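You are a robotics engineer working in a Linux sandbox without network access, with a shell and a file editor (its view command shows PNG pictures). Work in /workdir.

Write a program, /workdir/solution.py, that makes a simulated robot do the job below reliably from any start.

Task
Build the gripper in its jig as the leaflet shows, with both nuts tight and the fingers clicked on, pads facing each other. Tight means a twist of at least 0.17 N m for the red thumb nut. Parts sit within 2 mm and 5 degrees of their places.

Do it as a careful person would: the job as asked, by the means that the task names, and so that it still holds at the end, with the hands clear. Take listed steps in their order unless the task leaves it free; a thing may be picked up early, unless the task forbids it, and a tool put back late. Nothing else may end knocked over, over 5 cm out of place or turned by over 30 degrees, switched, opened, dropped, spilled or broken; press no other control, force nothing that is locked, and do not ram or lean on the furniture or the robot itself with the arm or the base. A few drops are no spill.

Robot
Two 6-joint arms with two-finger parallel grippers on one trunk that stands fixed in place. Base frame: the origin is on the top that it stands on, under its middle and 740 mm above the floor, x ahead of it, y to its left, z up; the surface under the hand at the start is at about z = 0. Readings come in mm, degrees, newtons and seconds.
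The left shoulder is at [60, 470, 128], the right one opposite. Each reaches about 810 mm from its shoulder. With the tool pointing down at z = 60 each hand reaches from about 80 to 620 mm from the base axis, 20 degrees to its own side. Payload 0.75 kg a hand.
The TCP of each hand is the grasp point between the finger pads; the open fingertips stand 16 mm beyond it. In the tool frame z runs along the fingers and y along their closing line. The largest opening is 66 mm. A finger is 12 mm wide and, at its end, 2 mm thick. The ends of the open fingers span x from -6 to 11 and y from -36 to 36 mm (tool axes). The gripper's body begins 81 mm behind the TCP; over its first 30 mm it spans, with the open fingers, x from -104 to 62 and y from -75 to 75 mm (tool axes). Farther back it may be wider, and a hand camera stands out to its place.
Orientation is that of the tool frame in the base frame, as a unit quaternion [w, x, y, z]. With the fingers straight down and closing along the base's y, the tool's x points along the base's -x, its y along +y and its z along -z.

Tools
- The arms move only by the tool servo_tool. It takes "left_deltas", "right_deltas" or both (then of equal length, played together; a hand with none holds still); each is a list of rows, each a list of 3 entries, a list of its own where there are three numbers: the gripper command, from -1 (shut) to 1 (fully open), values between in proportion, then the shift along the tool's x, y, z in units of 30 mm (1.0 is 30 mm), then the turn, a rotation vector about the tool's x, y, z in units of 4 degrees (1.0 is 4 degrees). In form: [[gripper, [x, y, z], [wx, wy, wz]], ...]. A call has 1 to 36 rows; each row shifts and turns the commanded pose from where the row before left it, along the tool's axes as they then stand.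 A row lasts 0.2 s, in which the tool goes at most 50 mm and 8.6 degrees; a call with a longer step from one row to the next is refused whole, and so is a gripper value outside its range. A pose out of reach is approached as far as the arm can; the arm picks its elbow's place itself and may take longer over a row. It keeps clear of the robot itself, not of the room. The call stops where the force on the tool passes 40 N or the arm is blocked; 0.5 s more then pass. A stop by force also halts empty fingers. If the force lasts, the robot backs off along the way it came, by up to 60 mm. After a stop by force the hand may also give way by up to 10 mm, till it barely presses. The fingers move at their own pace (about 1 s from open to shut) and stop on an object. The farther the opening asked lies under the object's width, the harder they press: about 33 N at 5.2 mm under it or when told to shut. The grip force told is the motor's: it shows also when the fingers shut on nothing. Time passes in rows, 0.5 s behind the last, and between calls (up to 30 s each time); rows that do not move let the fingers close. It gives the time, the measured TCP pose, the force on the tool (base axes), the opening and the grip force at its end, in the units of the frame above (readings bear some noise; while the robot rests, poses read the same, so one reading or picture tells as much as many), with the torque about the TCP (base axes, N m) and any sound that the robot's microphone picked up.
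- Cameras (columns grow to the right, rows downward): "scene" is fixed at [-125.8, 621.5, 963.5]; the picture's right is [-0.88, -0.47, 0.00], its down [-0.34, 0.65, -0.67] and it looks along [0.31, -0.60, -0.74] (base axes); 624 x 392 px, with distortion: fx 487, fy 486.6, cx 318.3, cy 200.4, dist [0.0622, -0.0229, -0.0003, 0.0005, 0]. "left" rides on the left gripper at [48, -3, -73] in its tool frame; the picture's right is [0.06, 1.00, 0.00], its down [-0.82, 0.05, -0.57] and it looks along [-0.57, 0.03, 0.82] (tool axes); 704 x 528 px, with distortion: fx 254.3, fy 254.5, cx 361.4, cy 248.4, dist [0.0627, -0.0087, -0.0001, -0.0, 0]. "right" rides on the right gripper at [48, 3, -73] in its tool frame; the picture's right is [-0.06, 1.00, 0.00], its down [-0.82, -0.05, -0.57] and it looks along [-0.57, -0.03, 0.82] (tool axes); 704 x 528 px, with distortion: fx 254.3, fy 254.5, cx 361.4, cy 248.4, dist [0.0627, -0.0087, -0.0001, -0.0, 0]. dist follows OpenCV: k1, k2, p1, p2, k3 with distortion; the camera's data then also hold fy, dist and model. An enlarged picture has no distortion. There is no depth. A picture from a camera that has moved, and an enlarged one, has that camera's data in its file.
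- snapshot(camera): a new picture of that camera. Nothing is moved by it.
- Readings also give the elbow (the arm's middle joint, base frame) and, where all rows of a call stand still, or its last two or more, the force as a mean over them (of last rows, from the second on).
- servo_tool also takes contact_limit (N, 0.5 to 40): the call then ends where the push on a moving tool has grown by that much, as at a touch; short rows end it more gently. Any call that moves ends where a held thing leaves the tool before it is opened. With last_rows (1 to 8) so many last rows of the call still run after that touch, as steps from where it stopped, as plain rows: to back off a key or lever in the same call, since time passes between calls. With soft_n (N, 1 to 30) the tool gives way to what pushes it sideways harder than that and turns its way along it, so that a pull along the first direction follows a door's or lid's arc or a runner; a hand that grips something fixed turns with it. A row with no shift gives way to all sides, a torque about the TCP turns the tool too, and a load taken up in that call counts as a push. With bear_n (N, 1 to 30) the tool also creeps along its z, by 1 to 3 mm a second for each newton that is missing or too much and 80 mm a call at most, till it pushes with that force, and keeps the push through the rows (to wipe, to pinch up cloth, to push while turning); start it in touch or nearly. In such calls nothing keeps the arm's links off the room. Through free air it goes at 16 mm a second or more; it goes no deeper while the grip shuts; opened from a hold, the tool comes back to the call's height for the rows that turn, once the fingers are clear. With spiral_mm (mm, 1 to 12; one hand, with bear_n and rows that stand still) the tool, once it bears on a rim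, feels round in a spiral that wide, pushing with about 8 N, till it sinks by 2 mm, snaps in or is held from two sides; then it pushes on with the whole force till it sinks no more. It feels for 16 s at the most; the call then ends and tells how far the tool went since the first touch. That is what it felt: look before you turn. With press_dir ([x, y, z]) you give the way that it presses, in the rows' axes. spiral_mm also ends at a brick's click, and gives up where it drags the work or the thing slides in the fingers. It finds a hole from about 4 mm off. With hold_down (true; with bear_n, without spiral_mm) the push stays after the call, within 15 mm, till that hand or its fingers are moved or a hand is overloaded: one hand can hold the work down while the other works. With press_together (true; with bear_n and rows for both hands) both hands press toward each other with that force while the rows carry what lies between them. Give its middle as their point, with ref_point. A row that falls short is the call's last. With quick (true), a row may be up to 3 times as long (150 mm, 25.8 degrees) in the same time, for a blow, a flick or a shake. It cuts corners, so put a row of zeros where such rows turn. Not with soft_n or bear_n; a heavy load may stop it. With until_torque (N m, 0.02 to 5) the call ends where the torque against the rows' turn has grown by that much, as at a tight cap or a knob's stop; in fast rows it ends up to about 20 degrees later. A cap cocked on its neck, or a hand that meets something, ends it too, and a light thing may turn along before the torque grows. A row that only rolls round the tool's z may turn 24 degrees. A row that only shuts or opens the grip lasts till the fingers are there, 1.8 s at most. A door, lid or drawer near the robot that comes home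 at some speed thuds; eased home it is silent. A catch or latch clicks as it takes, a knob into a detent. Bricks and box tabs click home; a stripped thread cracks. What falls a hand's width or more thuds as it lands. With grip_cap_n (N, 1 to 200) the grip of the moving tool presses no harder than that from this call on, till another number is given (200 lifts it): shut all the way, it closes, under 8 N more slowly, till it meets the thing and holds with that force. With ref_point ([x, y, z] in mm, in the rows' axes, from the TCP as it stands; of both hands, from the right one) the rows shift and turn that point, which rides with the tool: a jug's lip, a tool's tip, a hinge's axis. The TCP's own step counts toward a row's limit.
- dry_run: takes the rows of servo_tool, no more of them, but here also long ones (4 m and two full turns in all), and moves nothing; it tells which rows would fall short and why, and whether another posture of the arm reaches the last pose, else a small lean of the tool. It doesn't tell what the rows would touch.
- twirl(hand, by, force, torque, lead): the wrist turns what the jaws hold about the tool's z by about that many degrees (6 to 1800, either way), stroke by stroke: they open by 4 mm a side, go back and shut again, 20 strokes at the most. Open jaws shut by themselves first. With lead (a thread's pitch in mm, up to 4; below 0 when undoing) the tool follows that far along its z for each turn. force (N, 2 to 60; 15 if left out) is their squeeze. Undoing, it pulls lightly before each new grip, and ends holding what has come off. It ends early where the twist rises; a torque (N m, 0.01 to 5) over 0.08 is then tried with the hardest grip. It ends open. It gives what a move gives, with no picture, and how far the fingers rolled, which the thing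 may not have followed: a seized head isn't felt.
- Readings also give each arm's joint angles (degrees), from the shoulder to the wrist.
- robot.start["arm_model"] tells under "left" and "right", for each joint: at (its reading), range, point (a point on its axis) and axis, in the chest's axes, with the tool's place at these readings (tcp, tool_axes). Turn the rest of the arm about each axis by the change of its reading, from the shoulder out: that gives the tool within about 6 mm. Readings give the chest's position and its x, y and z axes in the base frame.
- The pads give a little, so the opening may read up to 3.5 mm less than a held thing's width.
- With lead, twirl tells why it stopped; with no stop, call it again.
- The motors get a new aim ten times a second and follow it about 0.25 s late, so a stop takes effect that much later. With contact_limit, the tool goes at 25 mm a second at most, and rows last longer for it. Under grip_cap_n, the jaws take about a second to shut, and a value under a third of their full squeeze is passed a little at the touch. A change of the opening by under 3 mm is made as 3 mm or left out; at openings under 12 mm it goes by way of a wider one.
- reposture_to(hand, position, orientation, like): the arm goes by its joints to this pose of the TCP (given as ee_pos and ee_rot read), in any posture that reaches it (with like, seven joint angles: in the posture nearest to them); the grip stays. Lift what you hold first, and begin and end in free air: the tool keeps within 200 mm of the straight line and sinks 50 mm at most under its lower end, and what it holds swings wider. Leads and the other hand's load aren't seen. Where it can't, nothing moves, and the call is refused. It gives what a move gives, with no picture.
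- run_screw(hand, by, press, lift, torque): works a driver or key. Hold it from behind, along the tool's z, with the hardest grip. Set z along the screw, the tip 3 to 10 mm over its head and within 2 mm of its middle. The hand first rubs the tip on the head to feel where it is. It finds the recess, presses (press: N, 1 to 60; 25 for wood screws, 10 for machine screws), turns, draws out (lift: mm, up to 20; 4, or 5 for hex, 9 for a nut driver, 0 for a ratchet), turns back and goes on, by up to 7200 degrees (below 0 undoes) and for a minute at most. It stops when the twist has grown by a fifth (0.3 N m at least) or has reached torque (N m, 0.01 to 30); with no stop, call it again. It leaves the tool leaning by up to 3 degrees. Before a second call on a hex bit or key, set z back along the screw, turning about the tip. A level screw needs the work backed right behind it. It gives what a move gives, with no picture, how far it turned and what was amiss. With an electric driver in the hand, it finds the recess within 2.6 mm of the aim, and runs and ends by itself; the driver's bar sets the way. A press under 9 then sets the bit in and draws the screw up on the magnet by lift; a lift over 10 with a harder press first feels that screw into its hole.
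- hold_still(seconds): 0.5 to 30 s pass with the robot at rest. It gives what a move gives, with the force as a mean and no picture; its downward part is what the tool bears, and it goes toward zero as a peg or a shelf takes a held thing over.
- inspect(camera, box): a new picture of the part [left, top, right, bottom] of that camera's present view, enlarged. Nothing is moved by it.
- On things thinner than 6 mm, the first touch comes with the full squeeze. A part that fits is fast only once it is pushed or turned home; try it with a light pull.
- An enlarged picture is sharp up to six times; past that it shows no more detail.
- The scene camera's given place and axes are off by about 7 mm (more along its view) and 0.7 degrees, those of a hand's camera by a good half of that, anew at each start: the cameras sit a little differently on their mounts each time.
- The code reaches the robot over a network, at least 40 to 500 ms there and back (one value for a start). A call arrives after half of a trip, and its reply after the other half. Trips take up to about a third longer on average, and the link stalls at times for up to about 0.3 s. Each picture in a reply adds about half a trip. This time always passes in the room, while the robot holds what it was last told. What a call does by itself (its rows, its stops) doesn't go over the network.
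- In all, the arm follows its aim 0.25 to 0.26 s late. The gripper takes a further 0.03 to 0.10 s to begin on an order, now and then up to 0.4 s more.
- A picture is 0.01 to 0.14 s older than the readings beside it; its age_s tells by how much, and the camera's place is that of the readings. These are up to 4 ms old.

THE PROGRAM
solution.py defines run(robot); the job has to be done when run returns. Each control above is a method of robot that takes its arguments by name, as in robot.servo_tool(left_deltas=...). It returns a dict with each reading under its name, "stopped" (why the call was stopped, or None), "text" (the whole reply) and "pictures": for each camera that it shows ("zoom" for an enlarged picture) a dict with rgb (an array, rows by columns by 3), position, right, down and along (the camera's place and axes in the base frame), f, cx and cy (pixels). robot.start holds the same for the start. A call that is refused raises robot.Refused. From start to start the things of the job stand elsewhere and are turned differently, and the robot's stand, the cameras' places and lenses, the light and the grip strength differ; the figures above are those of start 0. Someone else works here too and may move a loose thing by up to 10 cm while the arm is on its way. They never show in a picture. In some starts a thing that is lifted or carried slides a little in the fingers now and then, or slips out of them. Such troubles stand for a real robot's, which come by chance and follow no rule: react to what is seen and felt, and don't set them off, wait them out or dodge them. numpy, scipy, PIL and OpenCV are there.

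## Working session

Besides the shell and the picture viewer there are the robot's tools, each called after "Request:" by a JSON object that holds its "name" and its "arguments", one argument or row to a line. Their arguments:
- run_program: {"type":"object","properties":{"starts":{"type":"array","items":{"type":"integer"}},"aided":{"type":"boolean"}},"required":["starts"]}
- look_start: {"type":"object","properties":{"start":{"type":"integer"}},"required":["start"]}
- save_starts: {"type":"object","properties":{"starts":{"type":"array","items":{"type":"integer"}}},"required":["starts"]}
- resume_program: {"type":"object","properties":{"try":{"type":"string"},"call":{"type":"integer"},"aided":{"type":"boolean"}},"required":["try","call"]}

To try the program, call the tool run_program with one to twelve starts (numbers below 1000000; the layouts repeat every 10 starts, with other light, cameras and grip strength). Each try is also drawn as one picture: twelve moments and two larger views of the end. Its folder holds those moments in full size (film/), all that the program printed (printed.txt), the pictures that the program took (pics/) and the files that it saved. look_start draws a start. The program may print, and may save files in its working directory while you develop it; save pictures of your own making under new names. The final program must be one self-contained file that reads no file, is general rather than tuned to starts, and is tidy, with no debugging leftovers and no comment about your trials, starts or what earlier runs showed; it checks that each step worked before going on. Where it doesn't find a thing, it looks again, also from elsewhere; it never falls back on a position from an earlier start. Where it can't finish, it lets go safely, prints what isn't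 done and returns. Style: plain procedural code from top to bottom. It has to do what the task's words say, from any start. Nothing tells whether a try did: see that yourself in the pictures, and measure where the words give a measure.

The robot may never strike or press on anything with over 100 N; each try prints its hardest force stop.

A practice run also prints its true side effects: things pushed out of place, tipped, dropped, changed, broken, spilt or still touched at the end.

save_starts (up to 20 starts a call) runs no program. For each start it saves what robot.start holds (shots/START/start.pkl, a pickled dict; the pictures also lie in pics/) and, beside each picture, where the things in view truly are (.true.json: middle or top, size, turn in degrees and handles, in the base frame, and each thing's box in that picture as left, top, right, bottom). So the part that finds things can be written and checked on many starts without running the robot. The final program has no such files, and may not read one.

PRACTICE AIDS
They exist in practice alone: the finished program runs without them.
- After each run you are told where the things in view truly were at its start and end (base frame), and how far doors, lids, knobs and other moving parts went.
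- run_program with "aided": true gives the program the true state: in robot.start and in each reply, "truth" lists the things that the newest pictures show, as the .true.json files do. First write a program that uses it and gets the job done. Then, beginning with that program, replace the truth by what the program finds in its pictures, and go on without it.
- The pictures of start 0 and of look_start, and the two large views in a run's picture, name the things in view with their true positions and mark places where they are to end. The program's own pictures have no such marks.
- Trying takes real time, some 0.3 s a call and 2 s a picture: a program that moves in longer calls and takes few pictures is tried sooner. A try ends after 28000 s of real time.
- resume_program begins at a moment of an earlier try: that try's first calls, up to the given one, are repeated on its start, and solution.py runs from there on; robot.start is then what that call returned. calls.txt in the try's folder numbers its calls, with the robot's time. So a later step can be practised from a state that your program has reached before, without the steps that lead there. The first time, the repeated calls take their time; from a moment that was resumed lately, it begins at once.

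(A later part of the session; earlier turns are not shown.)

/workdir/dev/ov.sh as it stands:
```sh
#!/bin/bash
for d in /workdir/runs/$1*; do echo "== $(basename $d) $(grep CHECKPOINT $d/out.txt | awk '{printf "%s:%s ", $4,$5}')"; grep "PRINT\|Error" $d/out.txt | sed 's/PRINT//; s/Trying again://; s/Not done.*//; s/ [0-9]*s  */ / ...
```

Request:
{"name": "run_program", "arguments": {
  "starts": [60,61,62,63,64,65,66,67,68,69,72,78],
  "aided": true
}}

```text
start 60: the program ran to its end; ended at 1449 s after 833 calls; force stops 0; side effects: none; picture: runs/038_start60/film.png
truly, at the start (base frame, mm): mounting plate middle [264.0, 153.0, 36.0], turned 24.0 degrees; gripper motor middle [152.0, 218.0, 28.0], turned 4.0 degrees; gripper body middle [258.0, -181.0, 22.0], turned 180.0 degrees; brass pinion middle [104.0, -9.0, 10.0], turned -82.0 degrees; slotted cover middle [113.0, -267.0, 4.0], turned -120.0 degrees; toothed rack middle [20.0, 181.0, 16.0], turned -27.0 degrees; toothed rack middle [6.0, -165.0, 16.0], turned 57.0 degrees; red thumb nut middle [313.0, -299.0, 7.0], turned -98.0 degrees; gripper finger middle [-8.0, -246.0, 6.0], turned 170.0 degrees; red thumb nut middle [238.0, -75.0, 7.0], turned -178.0 degrees; gripper finger middle [85.0, 80.0, 6.0], turned -131.0 degrees; yellow plug middle [166.0, 555.0, 7.0], turned -90.0 degrees; gripper leaflet middle [468.0, -69.0, 133.0], turned -92.0 degrees
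truly, at the end (base frame, mm): mounting plate middle [175.0, -50.0, 46.0], turned -90.0 degrees; gripper motor middle [175.0, -50.0, 47.0], turned 0.0 degrees; gripper body middle [175.0, -51.0, 45.0], turned -90.0 degrees; brass pinion middle [175.0, -50.0, 67.0], turned -2.0 degrees; slotted cover middle [175.0, -51.0, 71.0], turned -90.0 degrees; toothed rack middle [190.0, -51.0, 73.0], turned 89.0 degrees; toothed rack middle [159.0, -50.0, 73.0], turned -90.0 degrees; red thumb nut middle [175.0, -103.0, 82.0], turned 60.0 degrees; gripper finger middle [182.0, -70.0, 107.0], turned 90.0 degrees; red thumb nut middle [175.0, 3.0, 82.0], turned -151.0 degrees; gripper finger middle [167.0, -31.0, 107.0], turned -90.0 degrees; yellow plug middle [166.0, 555.0, 7.0], turned -90.0 degrees; gripper leaflet middle [468.0, -69.0, 133.0], turned -92.0 degrees

start 61: the program ran to its end; ended at 2170 s after 1084 calls; force stops 1, the hardest at 46 N; side effects: none; picture: runs/038_start61/film.png
truly, at the start (base frame, mm): mounting plate middle [51.0, 165.0, 36.0], turned 151.0 degrees; gripper motor middle [0.0, -191.0, 28.0], turned -61.0 degrees; gripper body middle [292.0, -360.0, 22.0], turned -180.0 degrees; brass pinion middle [80.0, 43.0, 10.0], turned 143.0 degrees; slotted cover middle [120.0, -263.0, 4.0], turned 85.0 degrees; toothed rack middle [77.0, -48.0, 16.0], turned -20.0 degrees; toothed rack middle [54.0, 263.0, 16.0], turned 134.0 degrees; red thumb nut middle [271.0, 139.0, 7.0], turned -46.0 degrees; gripper finger middle [289.0, -187.0, 6.0], turned 169.0 degrees; red thumb nut middle [175.0, 86.0, 7.0], turned 144.0 degrees; gripper finger middle [49.0, -285.0, 6.0], turned 68.0 degrees; yellow plug middle [166.0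, 556.0, 7.0], turned -90.0 degrees
truly, at the end (base frame, mm): mounting plate middle [175.0, -50.0, 46.0], turned 90.0 degrees; gripper body middle [175.0, -50.0, 45.0], turned -90.0 degrees; brass pinion middle [175.0, -50.0, 67.0], turned -121.0 degrees; slotted cover middle [175.0, -50.0, 71.0], turned 90.0 degrees; toothed rack middle [191.0, -51.0, 73.0], turned 90.0 degrees; toothed rack middle [160.0, -50.0, 73.0], turned -91.0 degrees; red thumb nut middle [175.0, -103.0, 82.0], turned 33.0 degrees; gripper finger middle [168.0, -31.0, 107.0], turned -90.0 degrees; red thumb nut middle [175.0, 3.0, 82.0], turned -112.0 degrees; gripper finger middle [183.0, -70.0, 107.0], turned 90.0 degrees; gripper leaflet middle [480.0, -43.0, 133.0], turned -90.0 degrees

start 62: the program ran to its end; ended at 2412 s after 802 calls; force stops 0; side effects: none; picture: runs/038_start62/film.png
truly, at the start (base frame, mm): mounting plate middle [223.0, -124.0, 36.0], turned 6.0 degrees; gripper motor middle [177.0, -364.0, 28.0], turned -107.0 degrees; gripper body middle [-3.0, 291.0, 22.0], turned -70.0 degrees; brass pinion middle [145.0, -221.0, 10.0], turned 128.0 degrees; slotted cover middle [200.0, 308.0, 4.0], turned -57.0 degrees; toothed rack middle [154.0, -36.0, 16.0], turned -64.0 degrees; toothed rack middle [182.0, -287.0, 16.0], turned -15.0 degrees; red thumb nut middle [218.0, 142.0, 7.0], turned 30.0 degrees; red thumb nut middle [157.0, 209.0, 7.0], turned -105.0 degrees; gripper finger middle [265.0, -33.0, 6.0], turned 124.0 degrees
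truly, at the end (base frame, mm): mounting plate middle [75.0, 0.0, 46.0], turned -90.0 degrees; gripper motor middle [75.0, 0.0, 47.0], turned 180.0 degrees; gripper body middle [75.0, 0.0, 45.0], turned 90.0 degrees; brass pinion middle [75.0, 0.0, 67.0], turned 117.0 degrees; slotted cover middle [75.0, 0.0, 71.0], turned -90.0 degrees; toothed rack middle [60.0, 2.0, 73.0], turned -91.0 degrees; toothed rack middle [90.0, -1.0, 73.0], turned 90.0 degrees; red thumb nut middle [75.0, 53.0, 82.0], turned 27.0 degrees; gripper finger middle [68.0, 21.0, 107.0], turned -91.0 degrees; red thumb nut middle [75.0, -53.0, 82.0], turned -131.0 degrees; gripper finger middle [82.0, -20.0, 107.0], turned 90.0 degrees; yellow plug middle [84.0, -606.0, 7.0], turned 90.0 degrees

start 63: the program ran to its end; ended at 1651 s after 872 calls; force stops 0; side effects: none; picture: runs/038_start63/film.png
truly, at the start (base frame, mm): mounting plate middle [27.0, -285.0, 36.0], turned -129.0 degrees; gripper motor middle [226.0, -17.0, 28.0], turned -74.0 degrees; gripper body middle [14.0, 162.0, 22.0], turned 12.0 degrees; brass pinion middle [54.0, -172.0, 10.0], turned -108.0 degrees; slotted cover middle [183.0, 335.0, 4.0], turned -8.0 degrees; toothed rack middle [239.0, 189.0, 16.0], turned -6.0 degrees; toothed rack middle [253.0, -265.0, 16.0], turned 75.0 degrees; red thumb nut middle [227.0, -190.0, 7.0], turned 176.0 degrees; gripper finger middle [98.0, 239.0, 6.0], turned 15.0 degrees; red thumb nut middle [-109.0, 207.0, 7.0], turned -12.0 degrees; gripper finger middle [143.0, 91.0, 6.0], turned -69.0 degrees
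truly, at the end (base frame, mm): mounting plate middle [75.0, 0.0, 46.0], turned 90.0 degrees; gripper body middle [76.0, 0.0, 45.0], turned -90.0 degrees; brass pinion middle [75.0, 1.0, 67.0], turned 89.0 degrees; slotted cover middle [76.0, 0.0, 71.0], turned -90.0 degrees; toothed rack middle [60.0, 2.0, 73.0], turned -90.0 degrees; toothed rack middle [91.0, 0.0, 73.0], turned 90.0 degrees; red thumb nut middle [75.0, -53.0, 82.0], turned 75.0 degrees; gripper finger middle [83.0, -19.0, 107.0], turned 90.0 degrees; red thumb nut middle [75.0, 53.0, 82.0], turned 28.0 degrees; gripper finger middle [68.0, 21.0, 107.0], turned -90.0 degrees

start 64: the simulator could not run this start; take another

start 65: the program ran to its end; ended at 2645 s after 906 calls; force stops 0; side effects: none; picture: runs/038_start65/film.png
truly, at the start (base frame, mm): mounting plate middle [20.0, -154.0, 36.0], turned 26.0 degrees; gripper motor middle [172.0, -80.0, 28.0], turned 7.0 degrees; gripper body middle [160.0, 97.0, 22.0], turned -77.0 degrees; brass pinion middle [266.0, -214.0, 10.0], turned -84.0 degrees; slotted cover middle [11.0, 205.0, 4.0], turned -123.0 degrees; toothed rack middle [218.0, -146.0, 16.0], turned 156.0 degrees; toothed rack middle [170.0, -217.0, 16.0], turned -153.0 degrees; red thumb nut middle [145.0, -136.0, 7.0], turned -176.0 degrees; gripper finger middle [261.0, 275.0, 6.0], turned -164.0 degrees; red thumb nut middle [265.0, 162.0, 7.0], turned -179.0 degrees; gripper finger middle [241.0, -3.0, 6.0], turned -109.0 degrees
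truly, at the end (base frame, mm): mounting plate middle [75.0, 0.0, 46.0], turned -90.0 degrees; gripper motor middle [75.0, 0.0, 47.0], turned -90.0 degrees; gripper body middle [75.0, 1.0, 45.0], turned -90.0 degrees; brass pinion middle [75.0, 0.0, 67.0], turned 33.0 degrees; slotted cover middle [75.0, 1.0, 71.0], turned -90.0 degrees; toothed rack middle [60.0, 0.0, 73.0], turned -90.0 degrees; toothed rack middle [91.0, 0.0, 73.0], turned 89.0 degrees; red thumb nut middle [75.0, 53.0, 82.0], turned 11.0 degrees; gripper finger middle [82.0, -19.0, 107.0], turned 89.0 degrees; red thumb nut middle [75.0, -53.0, 82.0], turned -92.0 degrees; gripper finger middle [68.0, 19.0, 107.0], turned -90.0 degrees; yellow plug middle [84.0, -606.0, 7.0], turned 90.0 degrees

start 66: the program ran to its end; ended at 1645 s after 356 calls; force stops 0; side effects: none; picture: runs/038_start66/film.png
truly, at the start (base frame, mm): mounting plate middle [118.0, -219.0, 36.0], turned 87.0 degrees; gripper motor middle [236.0, -282.0, 28.0], turned -22.0 degrees; gripper body middle [75.0, 225.0, 22.0], turned 128.0 degrees; brass pinion middle [208.0, -23.0, 10.0], turned -134.0 degrees; slotted cover middle [213.0, 347.0, 4.0], turned -51.0 degrees; toothed rack middle [163.0, -348.0, 16.0], turned -86.0 degrees; toothed rack middle [272.0, -88.0, 16.0], turned 107.0 degrees; red thumb nut middle [219.0, 242.0, 7.0], turned 66.0 degrees; gripper finger middle [187.0, 53.0, 6.0], turned 133.0 degrees; red thumb nut middle [205.0, -135.0, 7.0], turned -141.0 degrees; gripper finger middle [233.0, 130.0, 6.0], turned -97.0 degrees
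truly, at the end (base frame, mm): mounting plate middle [43.0, -115.0, 47.0], turned -84.0 degrees; gripper motor middle [236.0, -282.0, 28.0], turned -22.0 degrees; gripper body middle [75.0, 225.0, 22.0], turned 128.0 degrees; brass pinion middle [208.0, -23.0, 10.0], turned -134.0 degrees; slotted cover middle [213.0, 347.0, 4.0], turned -51.0 degrees; toothed rack middle [163.0, -348.0, 16.0], turned -86.0 degrees; toothed rack middle [272.0, -88.0, 16.0], turned 107.0 degrees; red thumb nut middle [219.0, 242.0, 7.0], turned 66.0 degrees; gripper finger middle [187.0, 53.0, 6.0], turned 133.0 degrees; red thumb nut middle [205.0, -135.0, 7.0], turned -141.0 degrees; gripper finger middle [233.0, 130.0, 6.0], turned -97.0 degrees; yellow plug middle [84.0, -606.0, 7.0], turned 90.0 degrees

start 67: the program ran to its end; ended at 1514 s after 932 calls; force stops 0; side effects: none; picture: runs/038_start67/film.png
truly, at the start (base frame, mm): mounting plate middle [119.0, -169.0, 36.0], turned -37.0 degrees; gripper motor middle [205.0, -328.0, 28.0], turned -102.0 degrees; gripper body middle [8.0, 296.0, 22.0], turned 123.0 degrees; brass pinion middle [273.0, -102.0, 10.0], turned 156.0 degrees; slotted cover middle [206.0, 296.0, 4.0], turned 16.0 degrees; toothed rack middle [-5.0, -88.0, 16.0], turned 141.0 degrees; toothed rack middle [74.0, -292.0, 16.0], turned -73.0 degrees; red thumb nut middle [155.0, 59.0, 7.0], turned 36.0 degrees; gripper finger middle [253.0, 13.0, 6.0], turned -33.0 degrees; red thumb nut middle [289.0, -262.0, 7.0], turned -37.0 degrees; gripper finger middle [23.0, 193.0, 6.0], turned 179.0 degrees
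truly, at the end (base frame, mm): mounting plate middle [75.0, 0.0, 46.0], turned -90.0 degrees; gripper body middle [75.0, 0.0, 45.0], turned -90.0 degrees; brass pinion middle [75.0, 0.0, 67.0], turned -89.0 degrees; slotted cover middle [75.0, 0.0, 71.0], turned -90.0 degrees; toothed rack middle [60.0, 1.0, 73.0], turned -91.0 degrees; toothed rack middle [90.0, 0.0, 73.0], turned 90.0 degrees; red thumb nut middle [75.0, 53.0, 82.0], turned -101.0 degrees; gripper finger middle [68.0, 20.0, 107.0], turned -91.0 degrees; red thumb nut middle [75.0, -53.0, 82.0], turned 11.0 degrees; gripper finger middle [82.0, -19.0, 107.0], turned 90.0 degrees

start 68: the program ran to its end; ended at 1620 s after 950 calls; force stops 0; side effects: none; picture: runs/038_start68/film.png
truly, at the start (base frame, mm): mounting plate middle [192.0, 129.0, 36.0], turned -76.0 degrees; gripper motor middle [297.0, 107.0, 28.0], turned 161.0 degrees; gripper body middle [17.0, 253.0, 22.0], turned 75.0 degrees; brass pinion middle [150.0, -44.0, 10.0], turned -8.0 degrees; slotted cover middle [197.0, 286.0, 4.0], turned -76.0 degrees; toothed rack middle [250.0, -260.0, 16.0], turned -46.0 degrees; toothed rack middle [264.0, -165.0, 16.0], turned 91.0 degrees; red thumb nut middle [272.0, 342.0, 7.0], turned -41.0 degrees; gripper finger middle [254.0, -94.0, 6.0], turned -31.0 degrees; red thumb nut middle [127.0, -112.0, 7.0], turned -70.0 degrees; gripper finger middle [281.0, 11.0, 6.0], turned -99.0 degrees
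truly, at the end (base frame, mm): mounting plate middle [75.0, 0.0, 46.0], turned 90.0 degrees; gripper motor middle [75.0, 0.0, 47.0], turned 90.0 degrees; gripper body middle [75.0, 1.0, 45.0], turned 90.0 degrees; brass pinion middle [75.0, 1.0, 67.0], turned 30.0 degrees; slotted cover middle [75.0, 1.0, 71.0], turned -90.0 degrees; toothed rack middle [91.0, 0.0, 73.0], turned 90.0 degrees; toothed rack middle [60.0, 1.0, 73.0], turned -90.0 degrees; red thumb nut middle [75.0, -53.0, 82.0], turned 22.0 degrees; gripper finger middle [83.0, -19.0, 107.0], turned 90.0 degrees; red thumb nut middle [75.0, 53.0, 82.0], turned -45.0 degrees; gripper finger middle [68.0, 20.0, 107.0], turned -90.0 degrees; yellow plug middle [84.0, -606.0, 7.0], turned 90.0 degrees

start 69: the program ran to its end; ended at 1560 s after 900 calls; force stops 0; side effects: none; picture: runs/038_start69/film.png
truly, at the start (base frame, mm): mounting plate middle [328.0, 261.0, 36.0], turned -168.0 degrees; gripper motor middle [100.0, 253.0, 28.0], turned 11.0 degrees; gripper body middle [203.0, -349.0, 22.0], turned -105.0 degrees; brass pinion middle [174.0, -178.0, 10.0], turned -119.0 degrees; slotted cover middle [69.0, -173.0, 4.0], turned 30.0 degrees; toothed rack middle [92.0, 9.0, 16.0], turned 19.0 degrees; toothed rack middle [267.0, 173.0, 16.0], turned -93.0 degrees; red thumb nut middle [246.0, -208.0, 7.0], turned -73.0 degrees; gripper finger middle [99.0, 139.0, 6.0], turned 52.0 degrees; red thumb nut middle [86.0, -330.0, 7.0], turned 113.0 degrees; gripper finger middle [313.0, -101.0, 6.0], turned -173.0 degrees; gripper leaflet middle [491.0, -69.0, 133.0], turned -82.0 degrees
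truly, at the end (base frame, mm): mounting plate middle [175.0, -50.0, 46.0], turned 90.0 degrees; gripper motor middle [175.0, -50.0, 47.0], turned 0.0 degrees; gripper body middle [175.0, -50.0, 45.0], turned -90.0 degrees; brass pinion middle [175.0, -50.0, 67.0], turned 30.0 degrees; slotted cover middle [175.0, -51.0, 71.0], turned -90.0 degrees; toothed rack middle [190.0, -50.0, 73.0], turned 90.0 degrees; toothed rack middle [159.0, -49.0, 73.0], turned -90.0 degrees; red thumb nut middle [175.0, 3.0, 82.0], turned 71.0 degrees; gripper finger middle [182.0, -69.0, 107.0], turned 89.0 degrees; red thumb nut middle [175.0, -103.0, 82.0], turned 124.0 degrees; gripper finger middle [167.0, -30.0, 107.0], turned -91.0 degrees; gripper leaflet middle [491.0, -69.0, 133.0], turned -82.0 degrees

start 72: the program did not end by itself; ended at 743 s after 245 calls; force stops 1, the hardest at 40 N; side effects: gr body is still touched; picture: runs/038_start72/film.png
truly, at the start (base frame, mm): mounting plate middle [223.0, -124.0, 36.0], turned 6.0 degrees; gripper motor middle [177.0, -364.0, 28.0], turned -107.0 degrees; gripper body middle [-3.0, 291.0, 22.0], turned -70.0 degrees; brass pinion middle [145.0, -221.0, 10.0], turned 128.0 degrees; slotted cover middle [200.0, 308.0, 4.0], turned -57.0 degrees; toothed rack middle [154.0, -36.0, 16.0], turned -64.0 degrees; toothed rack middle [182.0, -287.0, 16.0], turned -15.0 degrees; red thumb nut middle [218.0, 142.0, 7.0], turned 30.0 degrees; gripper finger middle [127.0, 112.0, 6.0], turned -150.0 degrees; red thumb nut middle [157.0, 209.0, 7.0], turned -105.0 degrees; gripper finger middle [265.0, -33.0, 6.0], turned 124.0 degrees
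truly, at the end (base frame, mm): mounting plate middle [75.0, 0.0, 46.0], turned -90.0 degrees; gripper body middle [76.0, 0.0, 62.0], turned -90.0 degrees; brass pinion middle [145.0, -221.0, 10.0], turned 128.0 degrees; slotted cover middle [200.0, 308.0, 4.0], turned -57.0 degrees; toothed rack middle [154.0, -36.0, 16.0], turned -64.0 degrees; toothed rack middle [182.0, -287.0, 16.0], turned -15.0 degrees; red thumb nut middle [218.0, 142.0, 7.0], turned 30.0 degrees; gripper finger middle [127.0, 112.0, 6.0], turned -150.0 degrees; red thumb nut middle [157.0, 209.0, 7.0], turned -105.0 degrees; gripper finger middle [265.0, -33.0, 6.0], turned 124.0 degrees; gripper leaflet middle [-223.0, 64.0, 133.0], turned 104.0 degrees

start 78: the program ran to its end; ended at 1516 s after 871 calls; force stops 0; side effects: none; picture: runs/038_start78/film.png
truly, at the start (base frame, mm): mounting plate middle [192.0, 129.0, 36.0], turned -76.0 degrees; gripper motor middle [297.0, 107.0, 28.0], turned 161.0 degrees; gripper body middle [17.0, 253.0, 22.0], turned 75.0 degrees; brass pinion middle [150.0, -44.0, 10.0], turned -8.0 degrees; slotted cover middle [197.0, 286.0, 4.0], turned -76.0 degrees; toothed rack middle [250.0, -260.0, 16.0], turned -46.0 degrees; toothed rack middle [264.0, -165.0, 16.0], turned 91.0 degrees; red thumb nut middle [272.0, 342.0, 7.0], turned -41.0 degrees; gripper finger middle [254.0, -94.0, 6.0], turned -31.0 degrees; red thumb nut middle [127.0, -112.0, 7.0], turned -70.0 degrees; gripper finger middle [281.0, 11.0, 6.0], turned -99.0 degrees
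truly, at the end (base frame, mm): mounting plate middle [75.0, 0.0, 46.0], turned 90.0 degrees; gripper motor middle [75.0, 0.0, 47.0], turned 90.0 degrees; gripper body middle [75.0, 0.0, 45.0], turned 90.0 degrees; brass pinion middle [75.0, 0.0, 67.0], turned 30.0 degrees; slotted cover middle [75.0, 0.0, 71.0], turned -90.0 degrees; toothed rack middle [90.0, -1.0, 73.0], turned 90.0 degrees; toothed rack middle [60.0, 0.0, 73.0], turned -90.0 degrees; red thumb nut middle [75.0, -53.0, 82.0], turned -103.0 degrees; gripper finger middle [82.0, -20.0, 107.0], turned 90.0 degrees; red thumb nut middle [75.0, 53.0, 82.0], turned -58.0 degrees; gripper finger middle [68.0, 19.0, 107.0], turned -90.0 degrees; yellow plug middle [84.0, -606.0, 7.0], turned 90.0 degrees
```

```bash
cd /workdir; dev/ov.sh 038 100; cat runs/038_start72/printed.txt | tail; tail -12 runs/038_start72/out.txt | cut -c1-200; tail -3 runs/038_start72/calls.txt; for r in runs/038*; do tail -1 $r/out.txt; done
```

```text
== 038_start60 survey:75 plate0:122 motor0:162 body0:203 pinion0:238 rack0:280 rack1:329 cover0:361 nut0:480 nut1:594 finger0:700 finger1:776 
   the finger needs another grip @ 705
   The gripper is built. @ 827
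== 038_start61 survey:73 plate0:359 motor0:401 body0:457 pinion0:499 rack0:538 rack1:590 cover0:658 nut0:762 nut1:898 finger0:1000 finger1:1073 
   the arm was stopped: stopped in row 7 (left hand): the held thing left the tool; the commanded p @ 133
   no clear way for the hand @ 177
   the plate is not seen in the hand @ 196 244 271 301
   While freeing the hand: the arm was stopped: stopped in row 3 (left hand): the force on the tool @ 210
   the plate is not where it was @ 321
   the arm was stopped: stopped in row 4 (right hand): the held thing left the tool; the commanded  @ 611
   the cover needs another grip @ 620
   the nut is not where it was @ 766
   the finger needs another grip @ 930
   The gripper is built. @ 1078
== 038_start62 survey:75 plate0:118 motor0:151 body0:221 pinion0:253 rack0:298 rack1:354 cover0:388 nut0:508 nut1:612 finger0:709 finger1:789 
   the body has shifted @ 162
   the body is not where it was @ 170
   The gripper is built. @ 796
== 038_start63 survey:74 plate0:113 motor0:175 body0:221 pinion0:262 rack0:307 rack1:359 cover0:400 nut0:526 nut1:657 finger0:761 finger1:836 
   the arm was stopped: stopped in row 6 (right hand): the held thing left the tool; the commanded  @ 131
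   The gripper is built. @ 866
== 038_start64 
== 038_start65 survey:69 plate0:117 motor0:155 body0:203 pinion0:240 rack0:275 rack1:316 cover0:362 nut0:482 nut1:610 finger0:710 finger1:796 
   The gripper is built. @ 900
== 038_start66 survey:74 
   the arm was stopped: stopped in row 6 (right hand): the held thing left the tool; the commanded  @ 110
   the plate does not sit right @ 211
   the plate is not where it was @ 226
   Stopped, because a plate is nowhere to be seen.  @ 350
== 038_start67 survey:87 plate0:156 motor0:194 body0:239 pinion0:277 rack0:358 rack1:397 cover0:441 nut0:569 nut1:697 finger0:775 finger1:853 
   The gripper is built. @ 926
== 038_start68 survey:73 plate0:110 motor0:145 body0:213 pinion0:255 rack0:298 rack1:364 cover0:408 nut0:525 nut1:671 finger0:765 finger1:837 
   The gripper is built. @ 944
== 038_start69 survey:76 plate0:148 motor0:179 body0:221 pinion0:259 rack0:298 rack1:352 cover0:384 nut0:483 nut1:654 finger0:751 finger1:832 
   the arm fell short @ 500
   The gripper is built. @ 894
== 038_start72 survey:69 plate0:107 motor0:144 
   the body has shifted @ 155
   the body is not where it was @ 163
   the arm was stopped: stopped in row 3 (right hand): the force on the tool passed its limit at 40 @ 196
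== 038_start78 survey:69 plate0:104 motor0:140 body0:215 pinion0:260 rack0:300 rack1:355 cover0:400 nut0:531 nut1:651 finger0:755 finger1:827 
   no clear way for the hand @ 156
   the cover needs another grip @ 361
   The gripper is built. @ 865
238 724s   settle 2 [0.01, 0.5, 4.78, 0.48, 0.35, 0.15]
239 724s   see_hold -> 0.04 q 0.90 d [-0.0, -0.0, -0.0, -0.0, 0.0, 0.0] gap 47.9 est-truth [ 0.5  1.7 -0.1] yaw -90.0 tilt 1 
240 729s      ! servo_tool None ['stops so far: 1, the hardest at 40 N']
240 729s   press: short by [0.7, 0.5, -0.3] F [-2.0, -5.0, -2.0] rel [-0.15, -0.5, 76.67, -1.08, 1.07, -179.87]
241 732s      ! servo_tool None ['stops so far: 1, the hardest at 40 N']
241 732s   press: short by [0.9, 0.0, -0.8] F [0.0, 2.0, 2.0] rel [-0.22, -0.59, 68.66, -0.43, 0.42, -179.89]
242 734s      ! servo_tool None ['stops so far: 1, the hardest at 40 N']
242 734s   press: short by [0.9, -0.4, -0.4] F [1.0, 2.0, 2.0] rel [-0.42, -0.7, 61.26, -0.03, 0.27, -179.83]
243 737s      ! servo_tool None ['stops so far: 1, the hardest at 40 N']
243 737s   press: short by [0.7, -0.2, 0.1] F [1.0, 2.0, 1.0] rel [-0.22, -0.45, 54.37, -0.03, 0.26, -179.84]
244 740s      ! servo_tool None ['stops so far: 1, the hardest at 40 N']
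244 740s   press: short by [0.6, -0.0, -0.5] F [0.0, 1.0, 2.0] rel [-0.16, -0.45, 46.77, -0.3, 0.28, -179.93]
243 736.9 s servo_tool
244 739.5 s servo_tool
245 742.5 s servo_tool
833 1449s END cpu 370
1084 2170s END cpu 722
802 2412s END cpu 382
872 1650s END cpu 406
82 145s  seek -> nut [104.0, 227.0, 7.0] 0.84 lean 0 est-truth [-0.1 -3.  -0. ] yaw -47.0 tilt 0 
906 2644s END cpu 396
356 1645s END cpu 913
932 1514s END cpu 408
950 1620s END cpu 410
900 1560s END cpu 388
244 740s   press: short by [0.6, -0.0, -0.5] F [0.0, 1.0, 2.0] rel [-0.16, -0.45, 46.77, -0.3, 0.28, -179.93]
871 1516s END cpu 387
```

```bash
free -m; cat /sys/fs/cgroup/memory.max /sys/fs/cgroup/memory.events /sys/fs/cgroup/memory.peak 2>/dev/null; dmesg 2>/dev/null | tail -5; df -h /workdir | tail -1; cd /workdir/runs; ls -la --time-style=full-iso 038_start72 038_start64 | head -30; awk '{t=$2+0; if (t-p>45) print FILENAME, $1, p, t; p=t}' 038_start62/calls.txt | head -40 | tr '\n' ';'
```

```text
               total        used        free      shared  buff/cache   available
Mem:            3984         356        3194          13         675        3628
Swap:              0           0           0
/dev/vda        252G  8.5G   73G  11% /
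038_start64:
total 32
drwxr-xr-x   6 agent agent 4096 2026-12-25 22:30:06.654884870 +0000 .
drwxr-xr-x 100 agent agent 4096 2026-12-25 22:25:50.878872630 +0000 ..
drwxr-xr-x   2 agent agent 4096 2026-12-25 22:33:04.770893393 +0000 .link
drwxr-xr-x   2 agent agent 4096 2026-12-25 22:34:08.878896461 +0000 fits
-rw-r--r--   1 agent agent 1320 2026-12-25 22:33:15.502893907 +0000 out.txt
drwxr-xr-x   2 agent agent 4096 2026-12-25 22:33:04.736592407 +0000 pics
-rw-r--r--   1 agent agent    0 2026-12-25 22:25:22.578003128 +0000 printed.txt
-rw-r--r--   1 agent agent   84 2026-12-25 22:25:21.275640537 +0000 solution.py
drwxr-xr-x   2 agent agent 4096 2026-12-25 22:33:05.178893413 +0000 views

038_start72:
total 2596
drwxr-xr-x   6 agent agent    4096 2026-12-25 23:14:41.679012882 +0000 .
drwxr-xr-x 100 agent agent    4096 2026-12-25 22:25:50.878872630 +0000 ..
-rw-r--r--   1 agent agent    5173 1970-01-01 00:00:00.000000000 +0000 calls.txt
-rw-r--r--   1 agent agent  410972 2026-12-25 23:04:15.072787354 +0000 ck_motor0.pkl
-rw-r--r--   1 agent agent  410807 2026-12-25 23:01:12.322022395 +0000 ck_plate0.pkl
-rw-r--r--   1 agent agent  410251 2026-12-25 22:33:37.108913366 +0000 ck_survey.pkl
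drwxr-xr-x   2 agent agent    4096 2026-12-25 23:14:41.495012873 +0000 film
-rw-r--r--   1 agent agent 1367607 1970-01-01 00:00:00.000000000 +0000 film.png
drwxr-xr-x   2 agent agent    4096 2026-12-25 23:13:35.251009703 +0000 fits
-rw-r--r--   1 agent agent   11226 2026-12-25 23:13:56.263010709 +0000 out.txt
drwxr-xr-x   2 agent agent    4096 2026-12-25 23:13:34.671009675 +0000 pics
-rw-r--r--   1 agent agent       0 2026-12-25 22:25:52.150872690 +0000 printed.txt
-rw-r--r--   1 agent agent      84 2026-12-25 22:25:50.896716772 +0000 solution.py
drwxr-xr-x   2 agent agent    4096 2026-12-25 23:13:34.879009685 +0000 views
```

```bash
cd /workdir/runs; grep -v "settle\|dry:" 038_start66/out.txt | sed -n '14,200p' | cut -c1-210
```

```text
73 178s   confirm ('rack', [274.0, -86.0, 16.0], 0.72)
74 178s   confirm -> 0.88 
74 178s  seek -> rack [273.0, -86.0, 17.0] 0.88 lean 0 est-truth [1.4 2.2 0.8] yaw 107.0 tilt 0 cpu 10
74 178s CHECKPOINT survey 74
79 183s  plan -> plate right grip [-53.0, 1.2, 44.1, -121.0, -121.0, -12.7] w 5.8 c 12.3 lean 12/12 last True to [76.2, 2.6, 10.0, 0.0, 0.0, 90.0] cpu 124
79 183s  pick 
82 200s   measure -> q 0.91 d [-0.1, -0.4, 0.3, 0.1, -0.3, -0.1] est-truth [1.2 2.2 0.5] yaw 87.0 tilt 0 
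87 216s   measure -> q 0.90 d [0.2, 0.2, 0.2, 0.0, -0.0, -0.0] est-truth [1.3 2.3 0.6] yaw 87.0 tilt 0 
92 229s   see_hold -> 2.21 q 0.93 d [0.2, 0.8, -1.0, 0.9, -0.1, 0.0] gap 5.0 est-truth [0.3 2.4 0.8] yaw 87.0 tilt 1 
92 229s  insert 
99 251s   see_hold -> 30.31 q 0.60 d [-0.4, -0.5, -0.2, -0.4, 1.0, -1.1] gap 5.2 est-truth [0.7 2.5 0.6] yaw -80.0 tilt 10 cpu 7
100 251s   anchor -> q 0.91 fix [-0.0, 0.0, 0.1, -0.0, 0.1, 0.0] 
109 288s   see_hold -> 45.69 q 0.58 d [-0.5, 0.4, -0.3, 1.2, 0.9, 0.5] gap 5.0 est-truth [-1.9  3.2 -3.6] yaw -106.0 tilt 45 cpu 8
110 306s      ! servo_tool stopped in row 6 (right hand): the held thing left the tool; the commanded pose is now the measured one ["right hand out of reach, approached as far as the arm can: row 5 (row 5: the 
110 306s   insert TROUBLE the arm was stopped: stopped in row 6 (right hand): the held thing left the tool; the commanded pose is now the measured one
110 306s  PRINT Trying again: the arm was stopped: stopped in row 6 (right hand): the held thing left the tool; the commanded pose is now the measured one
110 306s  recover 
110 306s  recover 
128 399s   confirm ('plate', [-189.0, 202.0, 15.0], 0.42)
129 399s   confirm -> None 
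134 419s   confirm ('plate', [-147.0, 110.0, 24.0], 0.38)
135 419s   confirm -> None 
142 459s   confirm ('plate', [234.0, 42.0, 15.0], 0.61)
143 459s   confirm -> None 
144 459s  seek -> none cpu 34
149 480s   find_askew -> 0.79 lean 54 est-truth [1.7 2.1 1. ] yaw -102.0 tilt 55; 0.79 lean 54 est-truth [1.7 2.1 0.9] yaw -102.0 tilt 55 cpu 49
152 516s  seek_askew -> plate [94.0, 0.0, 51.0] 0.83 lean 54 est-truth [1.7 2.3 0. ] yaw -102.0 tilt 55 cpu 50
153 516s  plan -> plate right grip [-53.0, 2.4, 44.5, -114.0, -114.0, -24.2] w 5.8 c 12.4 lean 30/24 last True to [76.2, 2.6, 10.0, 0.0, 0.0, 90.0] 
153 516s  pick 
156 533s   measure -> q 0.86 d [0.2, 0.2, -0.2, 0.3, 0.1, -0.1] est-truth [ 2.   2.4 -0.2] yaw -102.0 tilt 54 
161 547s   measure -> q 0.90 d [0.4, -0.1, 0.1, -0.1, -0.1, -0.0] est-truth [ 2.4  2.3 -0.1] yaw -102.0 tilt 54 
167 564s   see_hold -> 19.02 q 0.52 d [-1.1, 0.1, -1.6, -0.9, 0.5, -0.9] gap 5.0 est-truth [-49.   -7.8  28.8] yaw -57.0 tilt 38 cpu 8
167 564s  insert 
174 611s   see_hold -> 52.78 q 0.42 d [-1.5, -0.0, 0.4, 0.7, 0.6, 0.1] gap 5.2 est-truth [ 57.3  88.  -33.8] yaw -133.0 tilt 2 cpu 8
175 611s   anchor -> q 0.58 fix [0.1, 0.2, -0.1, 0.1, 0.2, -0.1] 
184 657s   see_hold -> 16.77 q 0.67 d [-0.4, 0.1, -0.4, -0.2, 0.8, -0.5] gap 5.2 est-truth [ 40.7 109.3 -19.9] yaw -115.0 tilt 12 cpu 5
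187 681s   see_hold -> 28.19 q 0.67 d [2.4, 0.1, 1.4, 0.8, -1.4, -2.3] gap 5.2 est-truth [ 45.7 113.9  -6.6] yaw -115.0 tilt 12 cpu 5
189 692s   see_hold -> 16.73 q 0.37 d [0.7, 0.3, -1.0, 0.1, -2.1, -0.6] gap 5.2 est-truth [ 36.6 118.6 -21.6] yaw -94.0 tilt 8 
193 704s   see_hold -> 20.13 q 0.72 d [1.0, -0.1, 2.4, 0.2, -2.0, -0.3] gap 5.2 est-truth [ 44.2 119.3 -15.9] yaw -94.0 tilt 8 
194 712s   press: short by [-0.2, 0.7, 1.8] F [-1.0, -5.0, -0.0] rel [0.34, -13.17, 12.76, -6.83, -0.61, -0.42]
195 714s   press: short by [1.3, 0.9, 1.3] F [-3.0, -8.0, -1.0] rel [1.41, -1.84, 7.9, -0.38, -0.38, 0.02]
200 725s  anchor -> q 0.71 fix [0.1, -0.0, -0.3, 0.1, -0.0, 0.1] 
201 725s  misfit -> plate q 0.59 off [3.2, -0.4, -0.1, 0.2, -0.0, 0.1] est-truth [ 33.8 120.8  -1.1] yaw -84.0 tilt 10 
206 749s  anchor -> q 0.74 fix [-0.2, -0.1, 0.3, -0.0, -0.0, 0.0] 
210 763s  anchor -> q 0.79 fix [0.1, -0.0, 0.2, 0.0, 0.0, 0.0] 
211 763s  PRINT Trying again: the plate does not sit right
211 763s  recover 
213 776s  recover 
223 776s  plan -> plate left grip [53.0, 1.2, 44.1, -121.0, -121.0, -12.7] w 5.8 c 12.3 lean 12/12 last True to [76.2, 2.6, 10.0, 0.0, 0.0, 90.0] cpu 16
223 776s  pick 
226 819s   measure -> q 0.33 d [-12.2, 8.3, -2.6, -0.8, -1.4, -0.2] est-truth [ 20.7 129.5  -3.7] yaw -84.0 tilt 10 
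226 819s   pick TROUBLE the plate is not where it was
226 819s  PRINT Trying again: the plate is not where it was
226 819s  recover 
228 828s  recover 
235 861s   confirm ('plate', [43.0, -110.0, 36.0], 0.6)
236 861s   confirm -> None 
239 884s   confirm ('plate', [35.0, -105.0, 24.0], 0.39)
240 884s   confirm -> None 
246 916s  seek -> none cpu 28
249 925s   find_askew -> 0.69 lean 158 est-truth [-41.7  55.3  14.3] yaw -84.0 tilt 10; 0.60 lean 114 est-truth [-22.6  40.    6.9] yaw -84.0 tilt 10 cpu 47
252 961s   find_askew -> 0.55 lean 14 est-truth [ 5.2  9.1 13.8] yaw -84.0 tilt 10; 0.41 lean 96 est-truth [-13.9  22.6  13.9] yaw -84.0 tilt 10 cpu 47
255 998s   find_askew -> 0.62 lean 21 est-truth [ 4.7  9.6 16.8] yaw -84.0 tilt 10; 0.58 lean 158 est-truth [-35.6  47.3  15.9] yaw -84.0 tilt 10 cpu 47
258 1036s   find_askew -> 0.69 lean 173 est-truth [-7.3 25.2 17.1] yaw -84.0 tilt 10; 0.42 lean 82 est-truth [42.5 38.4  4.8] yaw -84.0 tilt 10 cpu 47
258 1036s  seek_askew -> none cpu 191
283 1175s   confirm ('plate', [42.0, -119.0, 36.0], 0.57)
284 1175s   confirm -> None 
287 1200s   confirm ('plate', [14.0, -115.0, 15.0], 0.39)
288 1200s   confirm -> None 
298 1262s   confirm ('plate', [42.0, -117.0, 36.0], 0.58)
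299 1262s   confirm -> None 
308 1320s   confirm ('plate', [60.0, -107.0, 24.0], 0.35)
309 1320s   confirm -> None cpu 3
321 1386s   confirm ('plate', [39.0, -101.0, 36.0], 0.42)
322 1386s   confirm -> None 
328 1431s   confirm ('plate', [42.0, -101.0, 36.0], 0.63)
329 1431s   confirm -> None 
336 1462s  seek -> none cpu 128
341 1488s   find_askew -> 0.40 lean 105 est-truth [-47.6  49.4  25.7] yaw -84.0 tilt 10; 0.46 lean 9 est-truth [-41.1  40.9  15.5] yaw -84.0 tilt 10 cpu 53
344 1523s   find_askew -> 0.54 lean 19 est-truth [3.1 1.6 5.8] yaw -84.0 tilt 10; 0.52 lean 99 est-truth [15.3 31.7  8.9] yaw -84.0 tilt 10 cpu 54
347 1561s   find_askew -> 0.58 lean 27 est-truth [ 8.3 16.1 32.1] yaw -84.0 tilt 10; 0.55 lean 29 est-truth [ 8.7 10.3 28.5] yaw -84.0 tilt 10 cpu 50
350 1599s   find_askew -> 0.59 lean 153 est-truth [-5.2 34.4  4.6] yaw -84.0 tilt 10; 0.22 lean 149 est-truth [-2.8  3.8 24. ] yaw -84.0 tilt 10 cpu 50
350 1599s  seek_askew -> none cpu 210
350 1599s  fit_part TROUBLE a plate is nowhere to be seen
350 1599s PRINT Stopped, because a plate is nowhere to be seen. Not done: fit the plate, fit the motor, fit the body, fit the pinion, fit the rack, fit the second rack, fit the cover, fit the nut, fit the secon
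350 1599s recover 
354 1641s recover 
356 1645s END cpu 913
```

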